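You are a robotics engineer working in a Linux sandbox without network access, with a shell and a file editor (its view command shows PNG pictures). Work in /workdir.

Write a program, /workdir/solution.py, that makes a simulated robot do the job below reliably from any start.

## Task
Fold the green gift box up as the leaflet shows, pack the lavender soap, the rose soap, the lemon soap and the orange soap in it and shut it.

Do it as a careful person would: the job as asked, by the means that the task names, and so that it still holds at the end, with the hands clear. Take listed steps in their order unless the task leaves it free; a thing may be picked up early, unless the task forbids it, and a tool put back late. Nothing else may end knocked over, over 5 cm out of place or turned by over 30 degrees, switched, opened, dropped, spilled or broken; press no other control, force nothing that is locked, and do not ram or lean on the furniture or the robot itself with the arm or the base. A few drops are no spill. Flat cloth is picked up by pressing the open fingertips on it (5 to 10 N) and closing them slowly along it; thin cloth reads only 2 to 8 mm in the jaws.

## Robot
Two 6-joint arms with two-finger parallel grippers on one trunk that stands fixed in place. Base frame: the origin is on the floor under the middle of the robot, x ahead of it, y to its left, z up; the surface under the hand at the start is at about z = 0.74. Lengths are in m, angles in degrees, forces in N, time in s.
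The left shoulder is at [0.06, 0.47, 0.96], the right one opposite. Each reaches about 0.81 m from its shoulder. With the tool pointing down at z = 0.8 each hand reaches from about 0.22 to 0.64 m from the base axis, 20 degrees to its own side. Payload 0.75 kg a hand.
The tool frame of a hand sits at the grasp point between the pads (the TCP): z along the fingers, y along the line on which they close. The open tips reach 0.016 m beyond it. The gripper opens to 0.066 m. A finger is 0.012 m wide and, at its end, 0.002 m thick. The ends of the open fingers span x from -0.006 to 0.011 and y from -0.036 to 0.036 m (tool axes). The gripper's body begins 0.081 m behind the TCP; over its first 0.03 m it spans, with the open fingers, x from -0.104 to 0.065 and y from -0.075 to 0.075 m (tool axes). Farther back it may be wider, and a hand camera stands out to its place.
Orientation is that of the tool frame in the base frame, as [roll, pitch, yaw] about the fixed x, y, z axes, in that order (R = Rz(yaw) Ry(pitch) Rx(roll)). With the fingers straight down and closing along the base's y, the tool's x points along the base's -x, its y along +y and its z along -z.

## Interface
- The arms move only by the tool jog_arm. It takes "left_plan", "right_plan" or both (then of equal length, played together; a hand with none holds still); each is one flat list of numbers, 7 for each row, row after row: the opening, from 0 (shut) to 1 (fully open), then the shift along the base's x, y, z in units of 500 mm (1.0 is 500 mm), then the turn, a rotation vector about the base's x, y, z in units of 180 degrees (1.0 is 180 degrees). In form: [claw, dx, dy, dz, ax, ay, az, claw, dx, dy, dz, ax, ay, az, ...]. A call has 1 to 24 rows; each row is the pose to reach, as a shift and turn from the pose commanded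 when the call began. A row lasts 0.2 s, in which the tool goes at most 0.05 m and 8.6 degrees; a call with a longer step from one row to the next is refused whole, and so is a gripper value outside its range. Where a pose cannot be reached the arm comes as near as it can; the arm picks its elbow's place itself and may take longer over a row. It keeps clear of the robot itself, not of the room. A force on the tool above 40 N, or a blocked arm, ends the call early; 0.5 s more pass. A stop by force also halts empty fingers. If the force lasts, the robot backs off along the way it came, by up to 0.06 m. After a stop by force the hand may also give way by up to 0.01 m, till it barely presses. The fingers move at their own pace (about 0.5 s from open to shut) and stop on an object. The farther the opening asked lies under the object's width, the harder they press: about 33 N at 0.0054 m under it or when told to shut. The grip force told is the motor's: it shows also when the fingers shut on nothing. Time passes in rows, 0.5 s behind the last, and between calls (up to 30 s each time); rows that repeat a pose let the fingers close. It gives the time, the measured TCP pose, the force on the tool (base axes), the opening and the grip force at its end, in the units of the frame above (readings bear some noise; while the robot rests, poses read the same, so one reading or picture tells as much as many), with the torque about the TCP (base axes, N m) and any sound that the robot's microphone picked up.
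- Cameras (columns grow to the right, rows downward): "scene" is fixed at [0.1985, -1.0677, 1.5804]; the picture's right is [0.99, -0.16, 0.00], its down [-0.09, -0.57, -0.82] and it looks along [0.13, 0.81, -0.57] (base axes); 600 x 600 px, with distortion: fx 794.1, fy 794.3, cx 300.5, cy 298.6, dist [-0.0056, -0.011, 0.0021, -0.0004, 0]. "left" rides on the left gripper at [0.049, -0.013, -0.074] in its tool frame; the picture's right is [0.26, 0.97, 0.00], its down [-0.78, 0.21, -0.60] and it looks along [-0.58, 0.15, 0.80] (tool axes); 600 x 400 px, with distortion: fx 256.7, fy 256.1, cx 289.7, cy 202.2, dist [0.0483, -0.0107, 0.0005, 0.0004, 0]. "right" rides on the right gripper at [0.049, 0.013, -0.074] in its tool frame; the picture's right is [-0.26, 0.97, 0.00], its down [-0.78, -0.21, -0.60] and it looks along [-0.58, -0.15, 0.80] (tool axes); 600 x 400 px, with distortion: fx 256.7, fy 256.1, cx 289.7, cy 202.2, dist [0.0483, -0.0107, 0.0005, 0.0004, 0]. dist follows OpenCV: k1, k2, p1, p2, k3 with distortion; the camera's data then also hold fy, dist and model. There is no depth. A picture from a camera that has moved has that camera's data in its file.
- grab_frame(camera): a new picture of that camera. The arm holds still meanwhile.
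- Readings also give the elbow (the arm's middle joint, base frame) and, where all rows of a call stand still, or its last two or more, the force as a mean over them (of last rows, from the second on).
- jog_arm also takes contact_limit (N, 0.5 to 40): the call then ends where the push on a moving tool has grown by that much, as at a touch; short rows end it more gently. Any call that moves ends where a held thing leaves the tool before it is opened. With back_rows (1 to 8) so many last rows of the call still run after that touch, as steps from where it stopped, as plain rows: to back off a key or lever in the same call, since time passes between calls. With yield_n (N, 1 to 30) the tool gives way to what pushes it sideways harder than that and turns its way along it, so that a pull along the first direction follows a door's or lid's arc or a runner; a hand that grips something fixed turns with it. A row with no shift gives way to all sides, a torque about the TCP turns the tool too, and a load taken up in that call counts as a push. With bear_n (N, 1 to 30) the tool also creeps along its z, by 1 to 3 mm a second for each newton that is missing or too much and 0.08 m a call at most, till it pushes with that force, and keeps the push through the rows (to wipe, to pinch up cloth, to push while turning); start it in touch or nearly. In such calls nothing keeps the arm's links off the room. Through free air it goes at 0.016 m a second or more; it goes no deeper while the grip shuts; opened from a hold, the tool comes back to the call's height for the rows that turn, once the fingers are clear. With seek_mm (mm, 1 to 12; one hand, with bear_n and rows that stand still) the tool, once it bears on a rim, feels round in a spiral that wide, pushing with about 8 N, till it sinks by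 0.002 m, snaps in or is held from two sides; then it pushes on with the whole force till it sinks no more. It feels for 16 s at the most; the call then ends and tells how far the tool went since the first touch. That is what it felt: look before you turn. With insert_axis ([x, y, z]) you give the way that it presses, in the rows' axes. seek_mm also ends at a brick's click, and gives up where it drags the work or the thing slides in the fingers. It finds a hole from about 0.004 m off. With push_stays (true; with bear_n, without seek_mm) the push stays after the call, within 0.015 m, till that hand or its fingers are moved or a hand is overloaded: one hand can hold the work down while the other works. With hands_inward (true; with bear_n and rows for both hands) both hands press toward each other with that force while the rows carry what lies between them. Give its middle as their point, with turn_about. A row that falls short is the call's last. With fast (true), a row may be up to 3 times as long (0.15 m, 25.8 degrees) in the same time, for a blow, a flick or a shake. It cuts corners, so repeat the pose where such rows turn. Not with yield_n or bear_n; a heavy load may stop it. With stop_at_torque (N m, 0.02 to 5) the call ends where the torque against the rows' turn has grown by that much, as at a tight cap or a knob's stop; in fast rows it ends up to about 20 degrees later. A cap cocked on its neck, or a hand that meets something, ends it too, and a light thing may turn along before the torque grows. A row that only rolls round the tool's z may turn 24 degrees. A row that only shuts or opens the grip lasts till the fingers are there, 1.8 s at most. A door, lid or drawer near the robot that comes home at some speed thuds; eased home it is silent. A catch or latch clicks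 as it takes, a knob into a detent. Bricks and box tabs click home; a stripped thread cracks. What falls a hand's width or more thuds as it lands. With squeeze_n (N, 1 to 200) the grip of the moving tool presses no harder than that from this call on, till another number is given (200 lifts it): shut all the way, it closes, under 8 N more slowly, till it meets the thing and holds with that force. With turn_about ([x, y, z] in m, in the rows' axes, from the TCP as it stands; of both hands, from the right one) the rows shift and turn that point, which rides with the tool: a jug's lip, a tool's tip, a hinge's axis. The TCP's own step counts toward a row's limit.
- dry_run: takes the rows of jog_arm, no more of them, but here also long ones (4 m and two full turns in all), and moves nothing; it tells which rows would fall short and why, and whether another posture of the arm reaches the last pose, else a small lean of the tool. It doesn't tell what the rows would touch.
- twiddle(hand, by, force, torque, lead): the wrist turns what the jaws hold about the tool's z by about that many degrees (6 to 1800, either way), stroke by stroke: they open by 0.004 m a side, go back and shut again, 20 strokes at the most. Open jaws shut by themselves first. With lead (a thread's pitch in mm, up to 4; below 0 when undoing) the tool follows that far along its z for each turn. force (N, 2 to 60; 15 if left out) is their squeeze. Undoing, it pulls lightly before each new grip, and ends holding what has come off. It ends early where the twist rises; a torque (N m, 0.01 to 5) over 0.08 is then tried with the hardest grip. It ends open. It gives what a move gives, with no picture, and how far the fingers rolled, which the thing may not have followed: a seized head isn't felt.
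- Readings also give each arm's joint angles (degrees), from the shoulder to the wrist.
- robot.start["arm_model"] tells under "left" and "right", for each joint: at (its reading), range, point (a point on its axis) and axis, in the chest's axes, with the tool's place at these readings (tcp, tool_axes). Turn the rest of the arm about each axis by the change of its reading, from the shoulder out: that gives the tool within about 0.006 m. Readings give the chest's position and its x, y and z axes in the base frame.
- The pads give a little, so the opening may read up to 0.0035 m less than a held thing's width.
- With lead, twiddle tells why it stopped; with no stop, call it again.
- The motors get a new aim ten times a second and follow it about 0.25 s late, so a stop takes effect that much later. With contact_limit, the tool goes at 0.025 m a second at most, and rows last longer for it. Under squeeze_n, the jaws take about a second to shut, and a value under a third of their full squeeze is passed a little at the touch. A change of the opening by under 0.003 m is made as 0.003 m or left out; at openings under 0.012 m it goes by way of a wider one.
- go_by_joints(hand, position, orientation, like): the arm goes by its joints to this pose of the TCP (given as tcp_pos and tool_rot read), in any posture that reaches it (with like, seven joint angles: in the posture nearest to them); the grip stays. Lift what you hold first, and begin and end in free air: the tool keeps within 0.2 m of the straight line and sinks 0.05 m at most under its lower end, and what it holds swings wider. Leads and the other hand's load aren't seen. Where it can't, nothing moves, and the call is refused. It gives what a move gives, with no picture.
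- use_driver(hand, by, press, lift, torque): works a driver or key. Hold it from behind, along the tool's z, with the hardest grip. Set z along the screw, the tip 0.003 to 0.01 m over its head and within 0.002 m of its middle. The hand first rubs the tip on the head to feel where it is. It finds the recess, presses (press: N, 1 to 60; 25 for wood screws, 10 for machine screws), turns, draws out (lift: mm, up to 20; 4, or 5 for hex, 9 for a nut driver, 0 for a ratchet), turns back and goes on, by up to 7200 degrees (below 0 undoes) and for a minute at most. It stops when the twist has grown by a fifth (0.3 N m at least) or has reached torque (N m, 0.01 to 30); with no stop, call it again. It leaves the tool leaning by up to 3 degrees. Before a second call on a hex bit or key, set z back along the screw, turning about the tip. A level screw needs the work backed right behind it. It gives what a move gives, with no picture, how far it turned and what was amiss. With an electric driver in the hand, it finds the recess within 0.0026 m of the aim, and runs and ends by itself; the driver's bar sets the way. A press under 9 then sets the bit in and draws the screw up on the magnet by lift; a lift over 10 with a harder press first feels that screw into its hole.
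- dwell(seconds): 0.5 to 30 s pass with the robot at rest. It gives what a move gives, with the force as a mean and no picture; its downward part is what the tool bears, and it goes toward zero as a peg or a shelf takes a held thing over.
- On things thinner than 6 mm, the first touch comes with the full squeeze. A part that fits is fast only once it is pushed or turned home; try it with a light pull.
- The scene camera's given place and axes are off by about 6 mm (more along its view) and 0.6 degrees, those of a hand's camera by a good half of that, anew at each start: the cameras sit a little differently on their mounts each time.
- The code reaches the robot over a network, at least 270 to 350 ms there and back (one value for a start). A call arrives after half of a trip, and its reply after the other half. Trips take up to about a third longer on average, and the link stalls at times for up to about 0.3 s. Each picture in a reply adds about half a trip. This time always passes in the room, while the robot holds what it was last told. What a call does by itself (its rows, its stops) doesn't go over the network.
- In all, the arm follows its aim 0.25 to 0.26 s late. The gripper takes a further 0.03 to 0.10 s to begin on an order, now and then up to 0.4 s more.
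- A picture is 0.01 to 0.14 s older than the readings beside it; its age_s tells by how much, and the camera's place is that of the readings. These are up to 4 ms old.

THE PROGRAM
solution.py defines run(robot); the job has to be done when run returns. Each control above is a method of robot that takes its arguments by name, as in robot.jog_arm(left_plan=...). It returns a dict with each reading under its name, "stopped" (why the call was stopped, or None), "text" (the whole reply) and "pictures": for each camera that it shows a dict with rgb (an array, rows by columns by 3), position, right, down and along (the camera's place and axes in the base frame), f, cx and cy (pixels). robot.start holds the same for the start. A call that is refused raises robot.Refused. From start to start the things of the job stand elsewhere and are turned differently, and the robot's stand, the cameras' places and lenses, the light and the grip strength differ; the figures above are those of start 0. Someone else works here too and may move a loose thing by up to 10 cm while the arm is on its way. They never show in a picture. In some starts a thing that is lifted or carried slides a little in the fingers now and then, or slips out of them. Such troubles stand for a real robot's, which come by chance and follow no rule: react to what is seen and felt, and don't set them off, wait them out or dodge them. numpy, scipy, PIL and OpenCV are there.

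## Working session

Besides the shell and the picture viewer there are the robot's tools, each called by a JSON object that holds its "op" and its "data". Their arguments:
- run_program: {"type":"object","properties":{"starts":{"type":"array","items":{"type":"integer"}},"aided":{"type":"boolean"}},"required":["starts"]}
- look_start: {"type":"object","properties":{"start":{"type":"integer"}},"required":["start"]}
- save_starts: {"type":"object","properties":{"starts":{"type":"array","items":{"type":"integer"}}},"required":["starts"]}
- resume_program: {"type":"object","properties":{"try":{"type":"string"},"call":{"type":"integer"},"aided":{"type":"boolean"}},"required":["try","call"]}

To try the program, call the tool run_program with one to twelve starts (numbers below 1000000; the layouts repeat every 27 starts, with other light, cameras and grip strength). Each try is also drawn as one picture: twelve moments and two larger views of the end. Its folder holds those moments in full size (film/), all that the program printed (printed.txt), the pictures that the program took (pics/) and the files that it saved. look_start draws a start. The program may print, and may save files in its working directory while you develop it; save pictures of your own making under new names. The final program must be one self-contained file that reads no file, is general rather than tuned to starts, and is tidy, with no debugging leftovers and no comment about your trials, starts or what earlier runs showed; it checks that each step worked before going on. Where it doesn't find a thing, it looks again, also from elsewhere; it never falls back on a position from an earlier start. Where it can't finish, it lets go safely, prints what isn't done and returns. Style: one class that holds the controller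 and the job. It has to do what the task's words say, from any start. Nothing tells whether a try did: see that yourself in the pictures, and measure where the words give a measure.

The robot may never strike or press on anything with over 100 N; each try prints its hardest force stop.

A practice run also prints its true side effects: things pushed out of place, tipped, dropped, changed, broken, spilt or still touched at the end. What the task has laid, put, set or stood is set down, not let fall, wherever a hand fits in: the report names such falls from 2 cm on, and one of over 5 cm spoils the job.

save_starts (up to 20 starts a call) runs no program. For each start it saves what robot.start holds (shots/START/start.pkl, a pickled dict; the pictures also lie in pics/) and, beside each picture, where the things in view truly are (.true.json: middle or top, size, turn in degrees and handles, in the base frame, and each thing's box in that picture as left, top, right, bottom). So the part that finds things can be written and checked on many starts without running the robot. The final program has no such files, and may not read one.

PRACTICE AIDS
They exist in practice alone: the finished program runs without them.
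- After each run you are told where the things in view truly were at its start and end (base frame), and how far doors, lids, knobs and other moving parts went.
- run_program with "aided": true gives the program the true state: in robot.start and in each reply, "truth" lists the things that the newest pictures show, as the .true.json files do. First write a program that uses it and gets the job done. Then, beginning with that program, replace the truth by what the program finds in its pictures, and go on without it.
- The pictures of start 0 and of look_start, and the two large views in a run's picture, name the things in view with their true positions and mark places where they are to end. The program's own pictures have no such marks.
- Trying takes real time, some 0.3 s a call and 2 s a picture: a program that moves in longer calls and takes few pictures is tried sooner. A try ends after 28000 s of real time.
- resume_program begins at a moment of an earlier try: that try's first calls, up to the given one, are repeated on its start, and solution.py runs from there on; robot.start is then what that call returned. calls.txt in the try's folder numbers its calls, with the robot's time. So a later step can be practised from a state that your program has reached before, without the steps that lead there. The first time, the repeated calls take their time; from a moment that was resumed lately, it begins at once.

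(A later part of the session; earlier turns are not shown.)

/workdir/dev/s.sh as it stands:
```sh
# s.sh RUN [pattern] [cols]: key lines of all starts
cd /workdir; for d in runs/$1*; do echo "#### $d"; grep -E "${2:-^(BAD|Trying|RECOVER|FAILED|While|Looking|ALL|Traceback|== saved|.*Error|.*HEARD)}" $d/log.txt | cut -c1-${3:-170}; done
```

{"op": "run_program", "data": {"starts": [0,3,14,24,26,9], "aided": true}}

```text
start 0: the program ran to its end; ended at 1540 s after 683 calls; force stops 2, the hardest at 42 N; side effects: none; picture: runs/060_start0/film.png
truly, at the start (base frame, m): green gift box middle [0.378, 0.081, 0.741], turned 4.0 degrees; lavender soap middle [0.414, -0.27, 0.749], turned 112.0 degrees; green gift box inside top [0.378, 0.083, 0.743], turned 4.0 degrees; rose soap middle [0.31, -0.249, 0.749], turned 76.0 degrees; lemon soap middle [0.398, -0.146, 0.749], turned 37.0 degrees; orange soap middle [0.524, -0.268, 0.749], turned -22.0 degrees; green gift box front wall middle [0.385, -0.019, 0.741], turned to -0.0 degrees (shut 90.0, open 0.0); green gift box left side middle [0.268, 0.074, 0.741], turned to 0.0 degrees (shut 90.0, open 0.0); green gift box wall top middle [0.387, -0.046, 0.741], turned to -0.0 degrees (shut 90.0, open 0.0); green gift box left front ear middle [0.275, -0.029, 0.741], turned to -0.0 degrees (shut 90.0, open 0.0); green gift box inner wall middle [0.389, -0.073, 0.741], turned to 0.0 degrees (shut 90.0, open 0.0); green gift box back wall middle [0.371, 0.182, 0.741], turned to -0.0 degrees (shut 90.0, open 0.0); green gift box right side middle [0.488, 0.089, 0.741], turned to 0.0 degrees (shut 90.0, open 0.0); green gift box right front ear middle [0.495, -0.013, 0.741], turned to -0.0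 degrees (shut 90.0, open 0.0); green gift box left back ear middle [0.261, 0.174, 0.741], turned to 0.0 degrees (shut 90.0, open 0.0); green gift box right back ear middle [0.481, 0.189, 0.741], turned to 0.0 degrees (shut 90.0, open 0.0)
truly, at the end (base frame, m): green gift box middle [0.351, -0.036, 0.741], turned 8.0 degrees; green gift box wall top middle [0.361, -0.109, 0.79], turned to 76.3 degrees (shut 90.0, open 0.0); green gift box inner wall middle [0.361, -0.105, 0.767], turned to 102.6 degrees (shut 90.0, open 0.0); green gift box front wall middle [0.362, -0.112, 0.766], turned to 89.6 degrees (shut 90.0, open 0.0); green gift box lid flap middle [0.36, -0.101, 0.767], turned to 86.0 degrees (shut 90.0, open 0.0); green gift box lid middle [0.35, -0.029, 0.788], turned to 93.7 degrees (shut 90.0, open 0.0); green gift box left lid wing middle [0.271, -0.043, 0.77], turned to 95.9 degrees (shut 90.0, open 0.0); green gift box left side middle [0.265, -0.048, 0.766], turned to 89.5 degrees (shut 90.0, open 0.0); green gift box right side middle [0.437, -0.024, 0.766], turned to 89.5 degrees (shut 90.0, open 0.0); green gift box back wall middle [0.34, 0.041, 0.766], turned to 87.5 degrees (shut 90.0, open 0.0)
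truly, parts that move: green gift box front wall turns from 90 (shut) to 0 (open) degrees: -0 at the start, -0 to 91.6 on the way, 89.6 at the end; green gift box left side turns from 90 (shut) to 0 (open) degrees: 0 at the start, 0 to 140.4 on the way, 89.5 at the end; green gift box wall top turns from 90 (shut) to 0 (open) degrees: -0 at the start, -0.1 to 96.8 on the way, 76.3 at the end; green gift box left front ear turns from 90 (shut) to 0 (open) degrees: -0 at the start, -12.3 to 142.1 on the way, 89.6 at the end; green gift box inner wall turns from 90 (shut) to 0 (open) degrees: 0 at the start, -1.4 to 111.5 on the way, 102.6 at the end; green gift box back wall turns from 90 (shut) to 0 (open) degrees: -0 at the start, -1 to 92.5 on the way, 87.5 at the end; green gift box right side turns from 90 (shut) to 0 (open) degrees: 0 at the start, 0 to 138.4 on the way, 89.5 at the end; green gift box right front ear turns from 90 (shut) to 0 (open) degrees: -0 at the start, -8.5 to 146.9 on the way, 89.6 at the end

start 3: the program ran to its end; ended at 961 s after 443 calls; force stops 1, the hardest at 43 N; side effects: none; picture: runs/060_start3/film.png
truly, at the start (base frame, m): green gift box middle [0.367, 0.095, 0.741], turned -11.0 degrees; lavender soap middle [0.344, -0.185, 0.749], turned 20.0 degrees; green gift box inside top [0.367, 0.096, 0.743], turned -11.0 degrees; rose soap middle [0.301, -0.284, 0.749], turned 114.0 degrees; lemon soap middle [0.482, -0.189, 0.749], turned -23.0 degrees; orange soap middle [0.436, -0.355, 0.749], turned -120.0 degrees; green gift box wall top middle [0.341, -0.031, 0.741], turned to -0.0 degrees (shut 90.0, open 0.0); green gift box front wall middle [0.347, -0.004, 0.741], turned to -0.0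 degrees (shut 90.0, open 0.0); green gift box left front ear middle [0.238, 0.016, 0.741], turned to -0.0 degrees (shut 90.0, open 0.0); green gift box inner wall middle [0.336, -0.057, 0.741], turned to 0.0 degrees (shut 90.0, open 0.0); green gift box left side middle [0.258, 0.116, 0.741], turned to 0.0 degrees (shut 90.0, open 0.0); green gift box right front ear middle [0.455, -0.027, 0.741], turned to -0.0 degrees (shut 90.0, open 0.0); green gift box right side middle [0.475, 0.073, 0.741], turned to 0.0 degrees (shut 90.0, open 0.0); green gift box left back ear middle [0.278, 0.215, 0.741], turned to 0.0 degrees (shut 90.0, open 0.0); green gift box back wall middle [0.386, 0.193, 0.741], turned to -0.0 degrees (shut 90.0, open 0.0); green gift box right back ear middle [0.495, 0.171, 0.741], turned to 0.0 degrees (shut 90.0, open 0.0)
truly, at the end (base frame, m): green gift box middle [0.402, 0.008, 0.742], turned 8.0 degrees; lavender soap middle [0.603, -0.358, 0.749], turned -1.0 degrees; green gift box inside top [0.402, 0.01, 0.743], turned 8.0 degrees; lemon soap middle [0.521, -0.359, 0.749], turned -1.0 degrees; orange soap middle [0.436, -0.355, 0.749], turned -120.0 degrees; green gift box inner wall middle [0.413, -0.072, 0.792], turned to 64.3 degrees (shut 90.0, open 0.0); green gift box wall top middle [0.416, -0.095, 0.784], turned to 48.7 degrees (shut 90.0, open 0.0); green gift box left front ear middle [0.353, -0.076, 0.768], turned to 84.1 degrees (shut 90.0, open 0.0); green gift box front wall middle [0.415, -0.082, 0.761], turned to 53.5 degrees (shut 90.0, open 0.0); green gift box lid middle [0.375, 0.202, 0.741], turned to 0.0 degrees (shut 90.0, open 0.0); green gift box left lid wing middle [0.275, 0.192, 0.742], turned to 0.0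 degrees (shut 90.0, open 0.0); green gift box lid flap middle [0.362, 0.293, 0.742], turned to 0.0 degrees (shut 90.0, open 0.0); green gift box left back ear middle [0.328, 0.08, 0.768], turned to 71.5 degrees (shut 90.0, open 0.0); green gift box left side middle [0.314, -0.004, 0.766], turned to 84.3 degrees (shut 90.0, open 0.0); green gift box right front ear middle [0.472, -0.058, 0.769], turned to 86.2 degrees (shut 90.0, open 0.0); green gift box back wall middle [0.388, 0.108, 0.741], turned to -0.0 degrees (shut 90.0, open 0.0)
truly, parts that move: green gift box wall top turns from 90 (shut) to 0 (open) degrees: -0 at the start, -0.3 to 87 on the way, 48.7 at the end; green gift box front wall turns from 90 (shut) to 0 (open) degrees: -0 at the start, -0 to 92.9 on the way, 53.5 at the end; green gift box left front ear turns from 90 (shut) to 0 (open) degrees: -0 at the start, -6.2 to 141.9 on the way, 84.1 at the end; green gift box inner wall turns from 90 (shut) to 0 (open) degrees: 0 at the start, -0.2 to 111.3 on the way, 64.3 at the end; green gift box left side turns from 90 (shut) to 0 (open) degrees: 0 at the start, 0 to 137.5 on the way, 84.3 at the end; green gift box right front ear turns from 90 (shut) to 0 (open) degrees: -0 at the start, -8.7 to 145.9 on the way, 86.2 at the end; green gift box right side turns from 90 (shut) to 0 (open) degrees: 0 at the start, 0 to 138.7 on the way, 83.8 at the end; green gift box left back ear turns from 90 (shut) to 0 (open) degrees: 0 at the start, -6.2 to 148.8 on the way, 71.5 at the end

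start 14: the program ran to its end; ended at 813 s after 381 calls; force stops 0; side effects: none; picture: runs/060_start14/film.png
truly, at the start (base frame, m): green gift box middle [0.313, 0.241, 0.741], turned 29.0 degrees; lavender soap middle [0.488, -0.031, 0.749], turned -99.0 degrees; green gift box inside top [0.312, 0.243, 0.743], turned 29.0 degrees; rose soap middle [0.288, -0.115, 0.749], turned 97.0 degrees; lemon soap middle [0.39, -0.048, 0.749], turned -96.0 degrees; orange soap middle [0.47, -0.187, 0.749], turned 144.0 degrees; green gift box front wall middle [0.362, 0.153, 0.741], turned to -0.0 degrees (shut 90.0, open 0.0); green gift box wall top middle [0.375, 0.129, 0.741], turned to -0.0 degrees (shut 90.0, open 0.0); green gift box inner wall middle [0.388, 0.106, 0.741], turned to 0.0 degrees (shut 90.0, open 0.0); green gift box right front ear middle [0.459, 0.205, 0.741], turned to -0.0 degrees (shut 90.0, open 0.0); green gift box right side middle [0.41, 0.295, 0.741], turned to 0.0 degrees (shut 90.0, open 0.0); green gift box left front ear middle [0.266, 0.098, 0.741], turned to -0.0 degrees (shut 90.0, open 0.0); green gift box left side middle [0.216, 0.188, 0.741], turned to 0.0 degrees (shut 90.0, open 0.0); green gift box back wall middle [0.264, 0.329, 0.741], turned to -0.0 degrees (shut 90.0, open 0.0); green gift box right back ear middle [0.361, 0.382, 0.741], turned to 0.0 degrees (shut 90.0, open 0.0); green gift box left back ear middle [0.168, 0.275, 0.741], turned to 0.0 degrees (shut 90.0, open 0.0)
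truly, at the end (base frame, m): green gift box middle [0.415, 0.022, 0.742], turned 10.0 degrees; lavender soap middle [0.541, -0.349, 0.749], turned -180.0 degrees; green gift box inside top [0.415, 0.023, 0.743], turned 10.0 degrees; rose soap middle [0.379, -0.35, 0.749], turned -180.0 degrees; lemon soap middle [0.46, -0.35, 0.749], turned -180.0 degrees; orange soap middle [0.3, -0.351, 0.749], turned -180.0 degrees; green gift box inner wall middle [0.43, -0.06, 0.794], turned to 65.4 degrees (shut 90.0, open 0.0); green gift box wall top middle [0.434, -0.082, 0.783], turned to 43.4 degrees (shut 90.0, open 0.0); green gift box left front ear middle [0.37, -0.063, 0.768], turned to 87.2 degrees (shut 90.0, open 0.0); green gift box left lid wing middle [0.281, 0.199, 0.742], turned to 0.1 degrees (shut 90.0, open 0.0); green gift box lid middle [0.38, 0.215, 0.741], turned to 0.0 degrees (shut 90.0, open 0.0); green gift box lid flap middle [0.363, 0.304, 0.742], turned to 0.0 degrees (shut 90.0, open 0.0); green gift box left back ear middle [0.34, 0.089, 0.767], turned to 76.2 degrees (shut 90.0, open 0.0); green gift box front wall middle [0.432, -0.068, 0.761], turned to 52.4 degrees (shut 90.0, open 0.0); green gift box back wall middle [0.397, 0.121, 0.742], turned to -0.0 degrees (shut 90.0, open 0.0); green gift box left side middle [0.328, 0.006, 0.766], turned to 85.7 degrees (shut 90.0, open 0.0)
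truly, parts that move: green gift box front wall turns from 90 (shut) to 0 (open) degrees: -0 at the start, -0 to 91.3 on the way, 52.4 at the end; green gift box wall top turns from 90 (shut) to 0 (open) degrees: -0 at the start, -0.1 to 84.2 on the way, 43.4 at the end; green gift box inner wall turns from 90 (shut) to 0 (open) degrees: 0 at the start, -0.1 to 111.2 on the way, 65.4 at the end; green gift box right front ear turns from 90 (shut) to 0 (open) degrees: -0 at the start, -6.6 to 145.5 on the way, 86.8 at the end; green gift box right side turns from 90 (shut) to 0 (open) degrees: 0 at the start, 0 to 137.6 on the way, 82.2 at the end; green gift box left front ear turns from 90 (shut) to 0 (open) degrees: -0 at the start, -19.4 to 145.9 on the way, 87.2 at the end; green gift box left side turns from 90 (shut) to 0 (open) degrees: 0 at the start, 0 to 143 on the way, 85.7 at the end; green gift box back wall turns from 90 (shut) to 0 (open) degrees: -0 at the start, -1 to 0.7 on the way, -0 at the end

start 24: the program ran to its end; ended at 1040 s after 490 calls; force stops 2, the hardest at 40 N; side effects: none; picture: runs/060_start24/film.png
truly, at the start (base frame, m): green gift box middle [0.361, 0.116, 0.741], turned 0.0 degrees; lavender soap middle [0.313, -0.154, 0.749], turned -79.0 degrees; green gift box inside top [0.361, 0.117, 0.743], turned 0.0 degrees; rose soap middle [0.366, -0.28, 0.749], turned -150.0 degrees; lemon soap middle [0.471, -0.175, 0.749], turned 2.0 degrees; orange soap middle [0.49, -0.354, 0.749], turned 103.0 degrees; green gift box front wall middle [0.361, 0.015, 0.741], turned to -0.0 degrees (shut 90.0, open 0.0); green gift box wall top middle [0.361, -0.012, 0.741], turned to -0.0 degrees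 (shut 90.0, open 0.0); green gift box inner wall middle [0.361, -0.039, 0.741], turned to 0.0 degrees (shut 90.0, open 0.0); green gift box left front ear middle [0.25, 0.013, 0.741], turned to -0.0 degrees (shut 90.0, open 0.0); green gift box right front ear middle [0.471, 0.014, 0.741], turned to -0.0 degrees (shut 90.0, open 0.0); green gift box left side middle [0.25, 0.116, 0.741], turned to 0.0 degrees (shut 90.0, open 0.0); green gift box right side middle [0.471, 0.116, 0.741], turned to 0.0 degrees (shut 90.0, open 0.0); green gift box back wall middle [0.36, 0.217, 0.741], turned to -0.0 degrees (shut 90.0, open 0.0); green gift box left back ear middle [0.25, 0.216, 0.741], turned to 0.0 degrees (shut 90.0, open 0.0); leaflet middle [0.633, 0.138, 0.873], turned -87.0 degrees
truly, at the end (base frame, m): green gift box middle [0.38, 0.202, 0.741], turned 9.0 degrees; lavender soap middle [0.574, -0.351, 0.749], turned 0.0 degrees; green gift box inside top [0.379, 0.203, 0.743], turned 9.0 degrees; rose soap middle [0.298, -0.347, 0.749], turned 180.0 degrees; lemon soap middle [0.377, -0.351, 0.749], turned 0.0 degrees; orange soap middle [0.49, -0.354, 0.749], turned 103.0 degrees; green gift box left back ear middle [0.308, 0.266, 0.768], turned to 87.4 degrees (shut 90.0, open 0.0); green gift box left side middle [0.292, 0.189, 0.766], turned to 85.2 degrees (shut 90.0, open 0.0); green gift box lid middle [0.353, 0.377, 0.803], turned to 17.2 degrees (shut 90.0, open 0.0); green gift box left lid wing middle [0.254, 0.365, 0.805], turned to 0.3 degrees (shut 90.0, open 0.0); green gift box right back ear middle [0.431, 0.284, 0.769], turned to 87.8 degrees (shut 90.0, open 0.0); green gift box left front ear middle [0.332, 0.117, 0.768], turned to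 82.3 degrees (shut 90.0, open 0.0); green gift box back wall middle [0.365, 0.3, 0.75], turned to 21.1 degrees (shut 90.0, open 0.0); green gift box lid flap middle [0.343, 0.448, 0.86], turned to 1.2 degrees (shut 90.0, open 0.0); green gift box inner wall middle [0.397, 0.086, 0.782], turned to 55.8 degrees (shut 90.0, open 0.0); green gift box right side middle [0.468, 0.215, 0.765], turned to 82.9 degrees (shut 90.0, open 0.0)
truly, parts that move: green gift box front wall turns from 90 (shut) to 0 (open) degrees: -0 at the start, -0 to 91.4 on the way, 15.6 at the end; green gift box wall top turns from 90 (shut) to 0 (open) degrees: -0 at the start, -0.1 to 94 on the way, 42.4 at the end; green gift box inner wall turns from 90 (shut) to 0 (open) degrees: 0 at the start, -1.4 to 117.4 on the way, 55.8 at the end; green gift box left front ear turns from 90 (shut) to 0 (open) degrees: -0 at the start, -17.3 to 144.7 on the way, 82.3 at the end; green gift box right front ear turns from 90 (shut) to 0 (open) degrees: -0 at the start, -8.2 to 148.3 on the way, 81.1 at the end; green gift box left side turns from 90 (shut) to 0 (open) degrees: 0 at the start, 0 to 142.3 on the way, 85.2 at the end; green gift box right side turns from 90 (shut) to 0 (open) degrees: 0 at the start, 0 to 138.4 on the way, 82.9 at the end; green gift box back wall turns from 90 (shut) to 0 (open) degrees: -0 at the start, -1.3 to 56.2 on the way, 21.1 at the end

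start 26: the program ran to its end; ended at 1261 s after 593 calls; force stops 5, the hardest at 54 N; side effects: none; picture: runs/060_start26/film.png
truly, at the start (base frame, m): green gift box middle [0.277, 0.118, 0.741], turned -23.0 degrees; lavender soap middle [0.579, -0.106, 0.749], turned -163.0 degrees; green gift box inside top [0.278, 0.119, 0.743], turned -23.0 degrees; rose soap middle [0.371, -0.191, 0.749], turned 23.0 degrees; lemon soap middle [0.365, -0.102, 0.749], turned 25.0 degrees; orange soap middle [0.281, -0.127, 0.749], turned -74.0 degrees; green gift box right back ear middle [0.418, 0.167, 0.741], turned to 0.0 degrees (shut 90.0, open 0.0); green gift box right side middle [0.379, 0.074, 0.741], turned to 0.0 degrees (shut 90.0, open 0.0); green gift box back wall middle [0.317, 0.211, 0.741], turned to -0.0 degrees (shut 90.0, open 0.0); green gift box right lid wing middle [0.448, 0.262, 0.741], turned to 0.0 degrees (shut 90.0, open 0.0); green gift box lid middle [0.354, 0.298, 0.741], turned to 0.0 degrees (shut 90.0, open 0.0); green gift box right front ear middle [0.339, -0.02, 0.741], turned to -0.0 degrees (shut 90.0, open 0.0); leaflet middle [0.648, 0.253, 0.873], turned -84.0 degrees; green gift box front wall middle [0.238, 0.025, 0.741], turned to -0.0 degrees (shut 90.0, open 0.0); green gift box left back ear middle [0.215, 0.253, 0.741], turned to 0.0 degrees (shut 90.0, open 0.0); green gift box wall top middle [0.227, 0.0, 0.741], turned to -0.0 degrees (shut 90.0, open 0.0)
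truly, at the end (base frame, m): green gift box middle [0.395, -0.124, 0.792], turned 8.0 degrees; lavender soap middle [0.466, -0.349, 0.749], turned 180.0 degrees; green gift box inside top [0.395, -0.122, 0.792], turned 8.0 degrees; rose soap middle [0.304, -0.349, 0.749], turned -1.0 degrees; lemon soap middle [0.546, -0.349, 0.749], turned 0.0 degrees; orange soap middle [0.383, -0.351, 0.749], turned 0.0 degrees; green gift box wall top middle [0.398, -0.147, 0.877], turned to 86.5 degrees (shut 90.0, open 0.0); green gift box front wall middle [0.401, -0.166, 0.861], turned to 89.4 degrees (shut 90.0, open 0.0); green gift box inner wall middle [0.4, -0.16, 0.857], turned to 92.7 degrees (shut 90.0, open 0.0); green gift box left side middle [0.307, -0.121, 0.81], turned to 89.6 degrees (shut 90.0, open 0.0); green gift box right side middle [0.479, -0.096, 0.81], turned to 89.6 degrees (shut 90.0, open 0.0); green gift box left back ear middle [0.326, -0.062, 0.761], turned to 88.0 degrees (shut 90.0, open 0.0); green gift box lid flap middle [0.357, 0.141, 0.742], turned to 0.0 degrees (shut 90.0, open 0.0); green gift box back wall middle [0.384, -0.044, 0.741], turned to 41.4 degrees (shut 90.0, open 0.0); green gift box right back ear middle [0.444, -0.045, 0.761], turned to 88.0 degrees (shut 90.0, open 0.0); green gift box left lid wing middle [0.29, 0.043, 0.76], turned to 94.0 degrees (shut 90.0, open 0.0)
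truly, parts that move: green gift box right back ear turns from 90 (shut) to 0 (open) degrees: 0 at the start, -6.5 to 149.6 on the way, 88 at the end; green gift box right side turns from 90 (shut) to 0 (open) degrees: 0 at the start, 0 to 137.6 on the way, 89.6 at the end; green gift box back wall turns from 90 (shut) to 0 (open) degrees: -0 at the start, -1.3 to 91.4 on the way, 41.4 at the end; green gift box right lid wing turns from 90 (shut) to 0 (open) degrees: 0 at the start, 0 to 168.1 on the way, 100.9 at the end; green gift box lid turns from 90 (shut) to 0 (open) degrees: 0 at the start, -0.6 to 4.1 on the way, -0 at the end; green gift box right front ear turns from 90 (shut) to 0 (open) degrees: -0 at the start, -6.5 to 144.2 on the way, 89.6 at the end; green gift box front wall turns from 90 (shut) to 0 (open) degrees: -0 at the start, -0 to 92.4 on the way, 89.4 at the end; green gift box left back ear turns from 90 (shut) to 0 (open) degrees: 0 at the start, -8.8 to 149.4 on the way, 88 at the end

start 9: the program ran to its end; ended at 1628 s after 703 calls; force stops 0; side effects: none; picture: runs/060_start9/film.png
truly, at the start (base frame, m): green gift box middle [0.45, 0.244, 0.741], turned 3.0 degrees; lavender soap middle [0.323, 0.008, 0.749], turned 2.0 degrees; green gift box inside top [0.45, 0.245, 0.743], turned 3.0 degrees; rose soap middle [0.289, -0.096, 0.749], turned 158.0 degrees; lemon soap middle [0.449, -0.043, 0.749], turned -118.0 degrees; orange soap middle [0.428, -0.201, 0.749], turned -9.0 degrees; green gift box left front ear middle [0.345, 0.135, 0.741], turned to -0.0 degrees (shut 90.0, open 0.0); green gift box inner wall middle [0.459, 0.089, 0.741], turned to 0.0 degrees (shut 90.0, open 0.0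); green gift box wall top middle [0.457, 0.116, 0.741], turned to -0.0 degrees (shut 90.0, open 0.0); green gift box left side middle [0.34, 0.238, 0.741], turned to 0.0 degrees (shut 90.0, open 0.0); green gift box front wall middle [0.456, 0.143, 0.741], turned to -0.0 degrees (shut 90.0, open 0.0); green gift box left back ear middle [0.334, 0.338, 0.741], turned to 0.0 degrees (shut 90.0, open 0.0); green gift box back wall middle [0.445, 0.344, 0.741], turned to -0.0 degrees (shut 90.0, open 0.0); green gift box right side middle [0.561, 0.25, 0.741], turned to 0.0 degrees (shut 90.0, open 0.0); green gift box right front ear middle [0.566, 0.148, 0.741], turned to -0.0 degrees (shut 90.0, open 0.0); green gift box left lid wing middle [0.339, 0.437, 0.741], turned to 0.0 degrees (shut 90.0, open 0.0)
truly, at the end (base frame, m): green gift box middle [0.365, -0.09, 0.741], turned 9.0 degrees; lavender soap middle [0.395, -0.056, 0.752], turned 6.0 degrees; green gift box inside top [0.364, -0.089, 0.743], turned 9.0 degrees; lemon soap middle [0.398, -0.104, 0.752], turned -171.0 degrees; orange soap middle [0.326, -0.115, 0.752], turned 8.0 degrees; green gift box lid flap middle [0.353, -0.018, 0.934], turned to -37.6 degrees (shut 90.0, open 0.0); green gift box lid middle [0.351, -0.005, 0.848], turned to 55.5 degrees (shut 90.0, open 0.0); green gift box left lid wing middle [0.275, -0.036, 0.845], turned to 97.5 degrees (shut 90.0, open 0.0); green gift box right lid wing middle [0.431, -0.011, 0.845], turned to 102.8 degrees (shut 90.0, open 0.0); green gift box back wall middle [0.35, 0.0, 0.76], turned to 51.1 degrees (shut 90.0, open 0.0); green gift box left back ear middle [0.295, -0.027, 0.765], turned to 88.5 degrees (shut 90.0, open 0.0); green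 gift box left side middle [0.28, -0.104, 0.766], turned to 91.6 degrees (shut 90.0, open 0.0); green gift box wall top middle [0.376, -0.163, 0.79], turned to 86.2 degrees (shut 90.0, open 0.0); green gift box right side middle [0.449, -0.077, 0.766], turned to 91.5 degrees (shut 90.0, open 0.0); green gift box front wall middle [0.377, -0.166, 0.766], turned to 89.4 degrees (shut 90.0, open 0.0); green gift box inner wall middle [0.375, -0.159, 0.766], turned to 93.0 degrees (shut 90.0, open 0.0)
truly, parts that move: green gift box left front ear turns from 90 (shut) to 0 (open) degrees: -0 at the start, -6 to 143.3 on the way, 89.6 at the end; green gift box inner wall turns from 90 (shut) to 0 (open) degrees: 0 at the start, 0 to 108.3 on the way, 93 at the end; green gift box wall top turns from 90 (shut) to 0 (open) degrees: -0 at the start, -0.2 to 94 on the way, 86.2 at the end; green gift box left side turns from 90 (shut) to 0 (open) degrees: 0 at the start, 0 to 137.4 on the way, 91.6 at the end; green gift box front wall turns from 90 (shut) to 0 (open) degrees: -0 at the start, -0 to 92.7 on the way, 89.4 at the end; green gift box left back ear turns from 90 (shut) to 0 (open) degrees: 0 at the start, -6 to 148.2 on the way, 88.5 at the end; green gift box back wall turns from 90 (shut) to 0 (open) degrees: -0 at the start, -0.9 to 91.3 on the way, 51.1 at the end; green gift box right side turns from 90 (shut) to 0 (open) degrees: 0 at the start, 0 to 138.5 on the way, 91.5 at the end
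```

```bash
cd /workdir; sh dev/s.sh 060 "" 190
```

```text
#### runs/060_start0
== saved 1 t 53.3 real 56
== saved 2 t 138.8 real 118
== saved 3 t 256.9 real 258
== saved 4 t 341.4 real 365
== saved 5 t 433.1 real 477
== saved 6 t 516.1 real 587
== saved 7 t 602.5 real 698
      HEARD jog_arm {'heard': 'click, click'}
== saved 8 t 772.4 real 931
Trying to fold the back wall up: stopped in row 24 (left hand): the force on the tool passed its limit at 42 N (the readings are from after the stop); the commanded pose is now the measured 
RECOVER t 821.8 1217:raise_back|765:steer|281:go|275:move
Trying to fold the back wall up: stopped in row 22 (left hand): the force on the tool passed its limit at 41 N (the readings are from after the stop); the commanded pose is now the measured 
RECOVER t 890.6 1217:raise_back|765:steer|281:go|275:move
== saved 9 t 911.9 real 1076
== saved 10 t 1116.3 real 1314
== saved 11 t 1228.7 real 1441
== saved 12 t 1319.0 real 1539
== saved 13 t 1321.0 real 1540
== saved 14 t 1323.1 real 1542
== saved 15 t 1357.6 real 1576
== saved 16 t 1460.2 real 1665
== saved 17 t 1540.2 real 1779
ALL DONE
#### runs/060_start14
== saved 1 t 49.5 real 51
== saved 2 t 149.4 real 128
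== saved 3 t 263.2 real 270
== saved 4 t 363.7 real 402
== saved 5 t 452.4 real 513
== saved 6 t 532.0 real 617
== saved 7 t 614.6 real 725
Trying to fold the inner wall down: stopped in row 2 (right hand): the held thing left the tool; the commanded pose is now the measured one
RECOVER t 796.8 1189:tuck_front|1149:roll_front|281:go|275:move
FAILED fold the inner wall down
#### runs/060_start24
== saved 1 t 50.7 real 52
Trying to lay the soaps aside: stopped in row 3 (right hand): the held thing left the tool; the commanded pose is now the measured one
RECOVER t 97.7 921:clear_room|895:pick_up|281:go|275:move
== saved 2 t 143.7 real 124
== saved 3 t 258.2 real 267
== saved 4 t 355.4 real 395
== saved 5 t 444.1 real 506
== saved 6 t 525.5 real 613
== saved 7 t 609.1 real 723
      HEARD jog_arm {'heard': 'click, click'}
== saved 8 t 773.2 real 960
Trying to fold the back wall up: stopped in row 1 (left hand): the force on the tool passed its limit at 40 N (the readings are from after the stop); the commanded pose is now the measured o
RECOVER t 821.4 1217:raise_back|765:steer|281:go|275:move
BAD 38 lr 387,103,6 err 21,-128,-5 mis .44/.46/.49 b=38/0 bw=34/1 l=0/16 lbe=72/76 rbe=83/83 
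Trying to fold the back wall up: stopped in row 23 (left hand): the force on the tool passed its limit at 40 N (the readings are from after the stop); the commanded pose is now the measured 
RECOVER t 890.3 1217:raise_back|765:steer|281:go|275:move
== saved 9 t 910.0 real 1111
Trying to fold the right lid wing: the front wall is not between the fingers
RECOVER t 921.2 1231:fold_on_lid|1215:raise_back|794:bring|776:carry
BAD 45 lr 381,194,7 err 2,-8,-1 mis .10/.15/.13/.18/.09/.17 b=8/0 bw=38/21 l=0/17 lbe=86/87 rbe=85/88 rlw=4/0 
Trying to fold the right lid wing: the front wall is not between the fingers
RECOVER t 956.2 1231:fold_on_lid|1215:raise_back|794:bring|776:carry
BAD 48 lr 381,200,8 err 2,-2,0 mis .09/.10/.09/.08/.08/.08 b=3/0 bw=37/21 l=0/17 lbe=87/87 rbe=88/88 
Trying to fold the right lid wing: the front wall is not between the fingers
RECOVER t 991.6 1231:fold_on_lid|1215:raise_back|794:bring|776:carry
BAD 51 lr 381,201,8 err 1,-1,0 mis .09/.09/.09/.08/.08/.08 bw=36/21 l=0/17 lbe=89/87 rbe=89/88 rlw=-4/0 
Trying to fold the right lid wing: the front wall is not between the fingers
RECOVER t 1026.4 1231:fold_on_lid|1215:raise_back|794:bring|776:carry
FAILED fold the right lid wing
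#### runs/060_start26
== saved 1 t 49.3 real 57
== saved 2 t 140.1 real 126
Trying to fold the right side up: stopped in row 9 (right hand): the force on the tool passed its limit at 48 N (the readings are from after the stop); the commanded pose is now the measured
RECOVER t 164.6 1052:fold_side|1014:fold_over|796:bring|739:slide_toward
BAD 5 lr 290,30,-22 err -27,-7,-15 mis .22/.22/.18/.18 rs=6/0 
== saved 3 t 283.6 real 300
== saved 4 t 363.6 real 403
== saved 5 t 451.2 real 513
== saved 6 t 530.4 real 615
Trying to fold the front wall up: stopped in row 3 (left hand): the force on the tool passed its limit at 46 N (the readings are from after the stop); the commanded pose is now the measured 
RECOVER t 567.1 1108:raise_front|281:go|275:move|325:play
== saved 7 t 671.6 real 796
      HEARD jog_arm {'heard': 'click, click'}
== saved 8 t 749.4 real 905
== saved 9 t 838.3 real 1010
== saved 10 t 948.0 real 1143
== saved 11 t 1055.7 real 1269
Trying to fold the lid flap: the lid flap does not come off the table
RECOVER t 1133.7 1232:fold_on_lid|1020:fold_over|1003:pry
Trying to fold the lid flap: stopped in row 4 (left hand): the force on the tool passed its limit at 40 N (the readings are from after the stop); the commanded pose is now the measured one
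RECOVER t 1170.6 1232:fold_on_lid|1020:fold_over|982:pry|281:go
Trying to fold the lid flap: stopped in row 3 (left hand): the force on the tool passed its limit at 54 N (the readings are from after the stop); the commanded pose is now the measured one
RECOVER t 1209.5 1232:fold_on_lid|1025:fold_over|281:go|275:move
Trying to fold the lid flap: stopped in row 4 (left hand): the force on the tool passed its limit at 44 N (the readings are from after the stop); the commanded pose is now the measured one
RECOVER t 1245.4 1232:fold_on_lid|1025:fold_over|281:go|275:move
FAILED fold the lid flap
#### runs/060_start3
== saved 1 t 51.1 real 56
== saved 2 t 114.8 real 104
== saved 3 t 215.5 real 224
== saved 4 t 312.2 real 346
== saved 5 t 401.2 real 457
== saved 6 t 482.7 real 568
Trying to fold the front wall up: stopped in row 2 (left hand): the force on the tool passed its limit at 43 N (the readings are from after the stop); the commanded pose is now the measured 
RECOVER t 520.1 1108:raise_front|281:go|275:move|325:play
== saved 7 t 709.5 real 864
FAILED fold the inner wall down
#### runs/060_start9
== saved 1 t 52.3 real 57
== saved 2 t 140.7 real 122
== saved 3 t 261.7 real 269
== saved 4 t 344.1 real 372
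== saved 5 t 436.2 real 484
== saved 6 t 520.0 real 594
== saved 7 t 606.8 real 705
      HEARD jog_arm {'heard': 'click, click'}
== saved 8 t 688.6 real 821
== saved 9 t 779.2 real 924
== saved 10 t 893.2 real 1061
== saved 11 t 1005.8 real 1195
== saved 12 t 1127.5 real 1336
== saved 13 t 1129.5 real 1338
== saved 14 t 1131.6 real 1339
== saved 15 t 1165.8 real 1374
== saved 16 t 1268.1 real 1468
BAD 64 lr 365,-40,7 err 9,2,0 mis .47/.48/.13/.45 bw=56/51 l=50/56 lf=43/-2 lbe=83/89 llw=101/97 rbe=84/89 rlw=108/102 
BAD 65 lr 365,-40,7 err 9,2,0 mis .47/.30/.13/.45 bw=57/51 l=49/56 lf=40/-2 lbe=83/89 llw=101/97 rbe=84/89 rlw=108/102 
BAD 66 lr 365,-42,7 err 10,1,1 mis .21/.23/.08/.59 bw=50/51 l=56/56 lf=81/-2 lbe=83/89 llw=95/97 rbe=83/89 rlw=105/102 
BAD 69 lr 373,-46,5 err 11,-15,1 mis .48/.48/.12/.45 bw=58/87 l=48/56 lf=38/-2 lbe=83/88 llw=94/97 rbe=84/92 rlw=108/103 
BAD 70 lr 373,-46,5 err 11,-15,1 mis .48/.18/.12/.14 bw=58/87 l=48/56 lf=38/-2 lbe=83/88 llw=94/97 rbe=85/92 rlw=108/103 
BAD 71 lr 372,-49,5 err 9,0,1 mis .22/.23/.07/.61 bw=50/51 l=57/56 lf=90/-2 lbe=83/88 llw=96/97 rbe=83/92 rlw=105/103 
BAD 73 lr 376,-86,10 err 14,-15,1 mis .59/.47/.18/.42 bw=55/90 l=51/56 lf=51/-38 lbe=83/88 llw=96/98 rbe=85/92 rlw=108/103 
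BAD 74 lr 375,-86,10 err 14,-15,1 mis .59/.47/.18/.47 bw=54/90 l=52/56 lf=51/-38 lbe=83/88 llw=96/98 rbe=85/92 rlw=107/103 
BAD 75 lr 374,-90,9 err 9,1,0 mis .25/.23/.12/.55 bw=52/51 l=55/56 lf=56/-38 lbe=83/88 llw=96/98 rbe=83/92 rlw=105/103 
FAILED shut the lid
```

```bash
cd /workdir && for s in 0 3 14 24; do echo "##### 060 $s"; awk '/^== 7 /{p=1} /^== saved 8/{p=0} p' runs/060_start$s/log.txt | grep -v "^LOOK.* lr " | head -44 | cut -c1-130 | sed 's/ ls=[0-9]*\/.*//'; done
```

```text
##### 060 0
== 7 fold the inner wall down
LOOK 25 r 406,-6,7 err 6,-3,0 mis .06 fw=51/51 wt=32/30 iw=6/10
LOOK 26 l 405,-4,7 err 5,-1,0 mis .02 fw=51/51 wt=32/30 iw=7/10
   closed L 7,25,31 lag 2,4,-3 d -5,2,0 lbe=84 iw=10 wt=30 lfe=89 fw=51 rfe=89 rs=92 ls=92 rbe=84 
   rolled R -40,27 lag 2,3,5 d -5,2,0 iw=59 wt=71 fw=90 
   (36.8,0.8) R -33,20 lag 1,0,2 d -5,2,0 iw=70 rbe=86 
   (27.6,2.0) R -23,12 lag 1,-3,-2 d -4,2,1 lbe=87 iw=81 wt=79 
   (22.2,4.2) R -21,12 lag 1,-1,-1 d -4,4,0 iw=88 
   (13.8,4.3) R -15,13 lag 1,0,0 d -4,5,0 lbe=89 iw=106 wt=69 rbe=89 
   (8.4,20.3) R -9,16 lag -1,1,2 d -5,4,0 iw=111 
   (8.4,20.5) R -9,15 lag 0,1,3 d -4,3,0  
LOOK 27 l 404,-5,7 err 4,-2,-1 mis .07 fw=88/90 wt=68/69 iw=112/111
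   pressed L -61,-70,54 lag -1,4,-2 d -3,2,1  
   leftit L -60,-70,54 lag -1,4,-1 d -3,2,0 iw=66 wt=74 rs=88 ls=88 
   leant R 58,-46,45 lag 0,2,-2 d -3,2,0 wt=94 
   leant L -36,-98,50 lag -1,0,3 d -3,2,0 iw=62 wt=96 
   16 R 59,-46,46 lag 1,2,-1 d -3,2,0  
   18 R 59,-46,45 lag 1,1,-2 d -3,2,0  
   20 R 59,-46,45 lag 1,2,-2 F 25,34 d -3,2,0  
LOOK 29 r 406,-5,6 err 5,-2,-1 mis .06 fw=53/53 wt=45/53 iw=68/60
LOOK 30 l 406,-5,6 err 5,-2,-1 mis .02 fw=54/53 wt=46/53 iw=68/60
   closed L -6,28,30 lag -8,7,-4 d -2,2,1 lbe=75 wt=53 fw=52 ls=92 rbe=84 
   rolled R -34,24 lag 1,-3,1 d -1,3,1 lbe=77 iw=80 wt=60 fw=85 
   (37.4,0.9) R -32,24 lag 2,-1,6 d 0,4,1 iw=83 fw=87 
   (29.6,0.1) R -27,12 lag -2,0,-2 d 0,5,2 iw=92 wt=67 fw=89 
   (20.8,1.6) R -21,14 lag -1,1,1 d 1,5,2 lbe=79 iw=100 wt=69 
   (15.6,0.5) R -17,17 lag -1,2,4 d 1,6,2 iw=106 
   (8.4,24.5) R -13,21 lag -1,5,6 d 1,5,2 iw=110 wt=71 b=2 
   (8.4,24.5) R -7,15 lag 0,0,-1 d 5,1,0 lbe=73 wt=73 
LOOK 31 l 416,-6,6 err 5,-2,0 mis .02 fw=89/90 wt=68/73 iw=112/108
   pressed L -57,-72,54 lag 1,3,-2 d -4,2,0 iw=108 b=0 
      HEARD jog_arm {'heard': 'click, click'}
   leftit L -57,-71,52 lag 1,5,-3 d -4,3,0 iw=89 wt=90 
   leant R 61,-48,47 lag 1,0,0 d -4,3,0 iw=86 wt=94 
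##### 060 3
== 7 fold the inner wall down
LOOK 29 r 400,-1,12 err 2,5,1 mis .07 fw=52/52 wt=28/30 iw=4/2
LOOK 30 l 401,0,12 err 4,6,0 mis .01 fw=51/52 wt=28/30 iw=4/2
   closed L 16,33,31 lag 6,5,-4 d -10,-5,-1 lbe=82 iw=1 wt=30 ls=84 fw=52 rbe=74 rfe=89 rs=92 lfe=85 
   rolled R -39,27 lag 1,3,5 d -10,-5,-1 iw=56 wt=72 ls=87 fw=90 lfe=93 
   (36.0,1.9) R -31,20 lag 1,-1,2 d -11,-5,-1 iw=69 
   (28.2,2.5) R -27,14 lag 2,0,-1 d -10,-2,-1 iw=78 wt=79 rbe=79 
   (22.1,0.9) R -21,15 lag 2,0,2 d -11,1,-1 iw=97 wt=69 rbe=85 lfe=90 
   (13.3,3.5) R -16,16 lag 0,2,2 d -11,2,-1 iw=106 
   (8.5,19.1) R -13,16 lag 0,4,1 d -11,1,-1 iw=110 
   (8.5,19.3) R -12,16 lag 0,4,4 d -11,0,0 b=2 
LOOK 31 l 396,2,12 err 5,4,0 mis .03 fw=90/90 wt=68/70 iw=112/110
   pressed L -52,-66,54 lag 3,4,-1 d -6,-3,-1  
   leftit L -53,-65,53 lag 2,5,-2 d -6,-3,-1 iw=95 wt=74 b=0 rs=89 
   leant R 63,-41,49 lag 1,1,2 d -6,-3,-1 iw=93 
   leant L -28,-94,48 lag 2,1,1 d -6,-2,-1 iw=88 wt=78 rfe=91 
   16 R 62,-39,49 lag 1,3,2 d -5,-2,-1  
   18 R 62,-39,49 lag 1,3,2 F 22,33 d -5,-2,-1  
   20 R 62,-40,48 lag 1,3,1 F 25,35 d -5,-2,-1 iw=85 
LOOK 33 r 394,5,11 err 2,5,0 mis .07 fw=54/54 wt=44/49 iw=68/64
LOOK 34 l 395,5,11 err 3,5,0 mis .02 fw=54/54 wt=44/49 iw=68/64
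   closed L -5,36,30 lag -6,9,-4 d -2,-4,0 lbe=70 iw=64 wt=49 ls=92 fw=52 rbe=81 rfe=86 rs=86 
   rolled R -36,24 lag 2,-2,1 d 0,-4,0 lbe=72 iw=80 wt=57 fw=86 rfe=89 
   (37.1,0.9) R -33,21 lag 2,0,3 d 0,-3,0 iw=86 
   (28.6,1.6) R -26,17 lag 3,-1,3 d 1,-3,1 iw=96 wt=60 fw=89 
   (20.4,2.7) R -20,15 lag 3,0,2 d 1,-1,2 lbe=75 iw=102 wt=64 
   (13.3,2.1) R -15,15 lag 2,1,2 d 1,0,2 iw=108 wt=68 
   (8.5,18.6) R -11,16 lag 0,3,1 d 0,-1,1 iw=111 
   (8.5,17.6) R -11,15 lag 0,3,4 d 1,-2,1 lbe=72 b=2 rs=88 
LOOK 35 l 400,6,11 err 3,3,0 mis .02 fw=91/90 wt=68/69 iw=112/111
   pressed L -56,-67,54 lag 2,4,-2 d -2,-3,-1 b=0 
   leftit L -56,-67,54 lag 2,4,-1 d -2,-2,-1 iw=108 wt=70 
   leant R 59,-39,49 lag 1,3,1 d -2,-2,-1  
   leant L -35,-95,49 lag -1,0,2 d -2,-2,-1 ls=88 
   16 R 59,-38,49 lag 1,4,1 d -2,-2,-1  
   18 R 59,-39,49 lag 1,4,1 d -2,-2,-1 fw=90 
   20 R 60,-39,49 lag 1,4,1 d -2,-2,-1  
   leant R 61,-42,50 lag 2,1,2 d -3,-3,0 iw=105 
   leant L -35,-92,50 lag -1,2,3 d -3,-3,0  
   16 R 62,-42,50 lag 3,1,2 d -3,-3,-1  
   18 R 61,-41,49 lag 3,2,2 d -3,-3,-1  
   20 R 62,-41,50 lag 4,2,3 d -3,-3,-1  
   leant R 60,-41,50 lag 2,2,2 d -2,-3,0  
   leant L -35,-91,50 lag 0,3,3 d -2,-3,0 iw=102 
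##### 060 14
== 7 fold the inner wall down
LOOK 26 r 405,-3,13 err 0,1,0 mis .07 fw=52/51 wt=29/33 iw=4/1
LOOK 27 l 406,-3,13 err 1,1,0 mis .01 fw=51/51 wt=29/33 iw=4/1
   closed L 2,26,30 lag 1,3,-4 d -1,-1,0 fw=51 rs=92 ls=92 wt=33 rfe=89 iw=1 lfe=89 rbe=82 lbe=84 
   rolled R -37,28 lag 2,1,5 d -1,-1,0 fw=90 wt=70 iw=58 rbe=85 lbe=87 
   (36.6,0.9) R -31,20 lag 2,-2,2 d 0,-1,0 wt=74 iw=68 
   (28.1,1.5) R -24,16 lag 2,-2,2 d 0,2,0 ls=89 wt=84 iw=71 
   (20.8,3.1) R -19,18 lag 2,-1,5 d 0,5,1 wt=75 iw=90 rbe=89 lbe=90 
   (14.2,3.5) R -14,16 lag 2,-1,3 d 0,6,1 rs=90 wt=70 iw=104 
   (8.3,32.7) R -12,16 lag 1,4,2 d 0,7,1 iw=111 
   (8.6,9.9) R -11,17 lag 1,3,4 d -1,6,1 b=2 
LOOK 28 l 407,-2,13 err 3,-4,0 mis .03 fw=92/90 wt=68/70 iw=112/111
   pressed L -61,-75,54 lag -1,2,-1 d -1,4,0 b=0 
   leftit L -61,-74,54 lag -1,3,-1 d -2,4,0 iw=108 
   leant R 59,-47,51 lag 2,3,3 d -2,4,0  
   leant L -35,-101,49 lag 1,0,2 d -1,4,0 rfe=90 
   16 R 59,-46,50 lag 2,4,3 d -1,4,0  
   18 R 59,-46,50 lag 2,4,3 d -1,5,0  
   20 R 60,-46,51 lag 3,4,4 F 24,38 d -1,5,0  
   leant R 60,-47,51 lag 4,1,3 d -1,1,0 iw=106 
   leant L -37,-98,50 lag 0,0,2 d -1,1,0  
   16 R 60,-46,50 lag 4,1,3 d -1,1,0 lfe=91 
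   18 R 60,-45,50 lag 4,2,3 d -1,1,0  
   20 R 60,-45,50 lag 4,2,3 F 27,34 d -1,1,0  
   leant R 60,-47,50 lag 3,-1,3 d -2,1,0  
   leant L -35,-95,50 lag 2,3,3 d -1,1,0 iw=103 
   16 R 60,-46,50 lag 4,1,3 d -1,1,0  
   18 R 60,-46,50 lag 4,1,3 d -1,1,0  
   20 R 61,-46,50 lag 4,1,3 F 28,33 d -1,2,0  
LOOK 32 r 409,8,11 err 1,2,0 mis .06 fw=53/52 wt=44/44 iw=66/65
LOOK 33 l 409,7,11 err 1,1,0 mis .02 fw=54/52 wt=46/44 iw=67/65
   closed L -12,34,30 lag -8,10,-4 d 4,0,0 fw=52 rs=82 ls=92 wt=44 rfe=87 iw=65 lfe=89 rbe=84 lbe=73 
Trying to fold the inner wall down: stopped in row 2 (right hand): the held thing left the tool; the commanded pose is now the mea
RECOVER t 796.8 1189:tuck_front|1149:roll_front|281:go|275:move
FAILED fold the inner wall down
##### 060 24
== 7 fold the inner wall down
LOOK 27 r 408,-1,5 err 3,2,0 mis .06 fw=52/51 wt=31/32 iw=5/5
LOOK 28 l 408,-1,5 err 3,2,0 mis .06 fw=51/51 wt=32/32 iw=6/5
   closed L 5,27,31 lag 2,3,-4 d -2,-2,0 lbe=85 iw=5 ls=92 rbe=84 wt=32 fw=51 rfe=89 rs=92 lfe=89 
   rolled R -40,28 lag 3,2,6 d -2,-1,1 iw=56 wt=72 fw=90 
   (37.3,0.9) R -34,21 lag 3,1,3 d -2,-1,1 iw=68 rbe=86 
   (29.4,1.8) R -27,17 lag 3,-1,3 d -2,0,1 lbe=87 iw=81 rbe=88 
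   (22.0,3.0) R -21,17 lag 1,0,3 d -3,3,0 iw=89 wt=76 
   (14.0,2.9) R -14,14 lag 0,-1,1 d -2,2,1 iw=106 ls=89 wt=70 
   (8.4,21.1) R -10,16 lag -1,1,1 d -2,0,1 iw=111 
   (8.8,9.5) R -9,13 lag -1,1,0 d -2,0,0  
LOOK 29 l 409,-1,5 err 3,1,0 mis .03 fw=90/90 wt=68/69 iw=112/111
   pressed L -61,-68,55 lag -1,3,-1 d -2,-1,0  
   leftit L -61,-67,54 lag -1,4,-1 d -3,-1,0 iw=109 rs=88 
   leant R 58,-43,48 lag 0,2,1 d -3,-1,0  
   leant L -35,-96,50 lag 0,0,3 d -3,-1,0  
   16 R 59,-43,49 lag 1,2,2 d -2,0,0  
   18 R 59,-43,49 lag 1,2,2 F 24,34 d -2,0,0  
   20 R 59,-43,49 lag 1,2,2 F 27,35 d -2,0,0  
LOOK 31 r 410,1,5 err 3,3,0 mis .06 fw=52/52 wt=42/43 iw=66/66
LOOK 32 l 410,1,5 err 3,2,0 mis .09 fw=53/52 wt=42/43 iw=67/66
   closed L -7,31,29 lag -7,6,-5 d -1,-2,0 lbe=74 iw=66 ls=92 rbe=83 wt=43 fw=52 rs=85 
   rolled R -35,24 lag 1,-1,1 d 1,0,1 lbe=76 iw=86 wt=53 fw=86 
   (36.9,0.4) R -34,22 lag 1,1,3 d 1,0,1 iw=90 
   (27.5,1.6) R -25,17 lag 2,-2,3 d 2,0,2 iw=101 wt=56 fw=89 
   (22.7,0.7) R -22,17 lag 2,0,4 d 3,1,2 lbe=78 iw=105 wt=60 rs=88 
   (15.5,1.7) R -17,17 lag 2,1,4 d 3,2,2 iw=111 rfe=90 
   (8.3,21.0) R -10,18 lag -2,2,3 d 1,0,1 iw=117 wt=63 
   (8.7,8.8) R -8,18 lag 0,0,3 d 3,-1,1 lbe=72 
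LOOK 33 l 416,1,5 err 3,1,0 mis .02 fw=90/90 wt=68/63 iw=112/117
   pressed L -59,-68,54 lag 0,3,-1 d -3,-1,0 iw=108 wt=72 
      HEARD jog_arm {'heard': 'click, click'}
   leftit L -59,-67,53 lag -1,5,-2 d -3,-1,0 iw=99 wt=80 
   leant R 59,-43,47 lag 1,1,-1 d -3,-1,0 iw=86 wt=94 rs=90 
```

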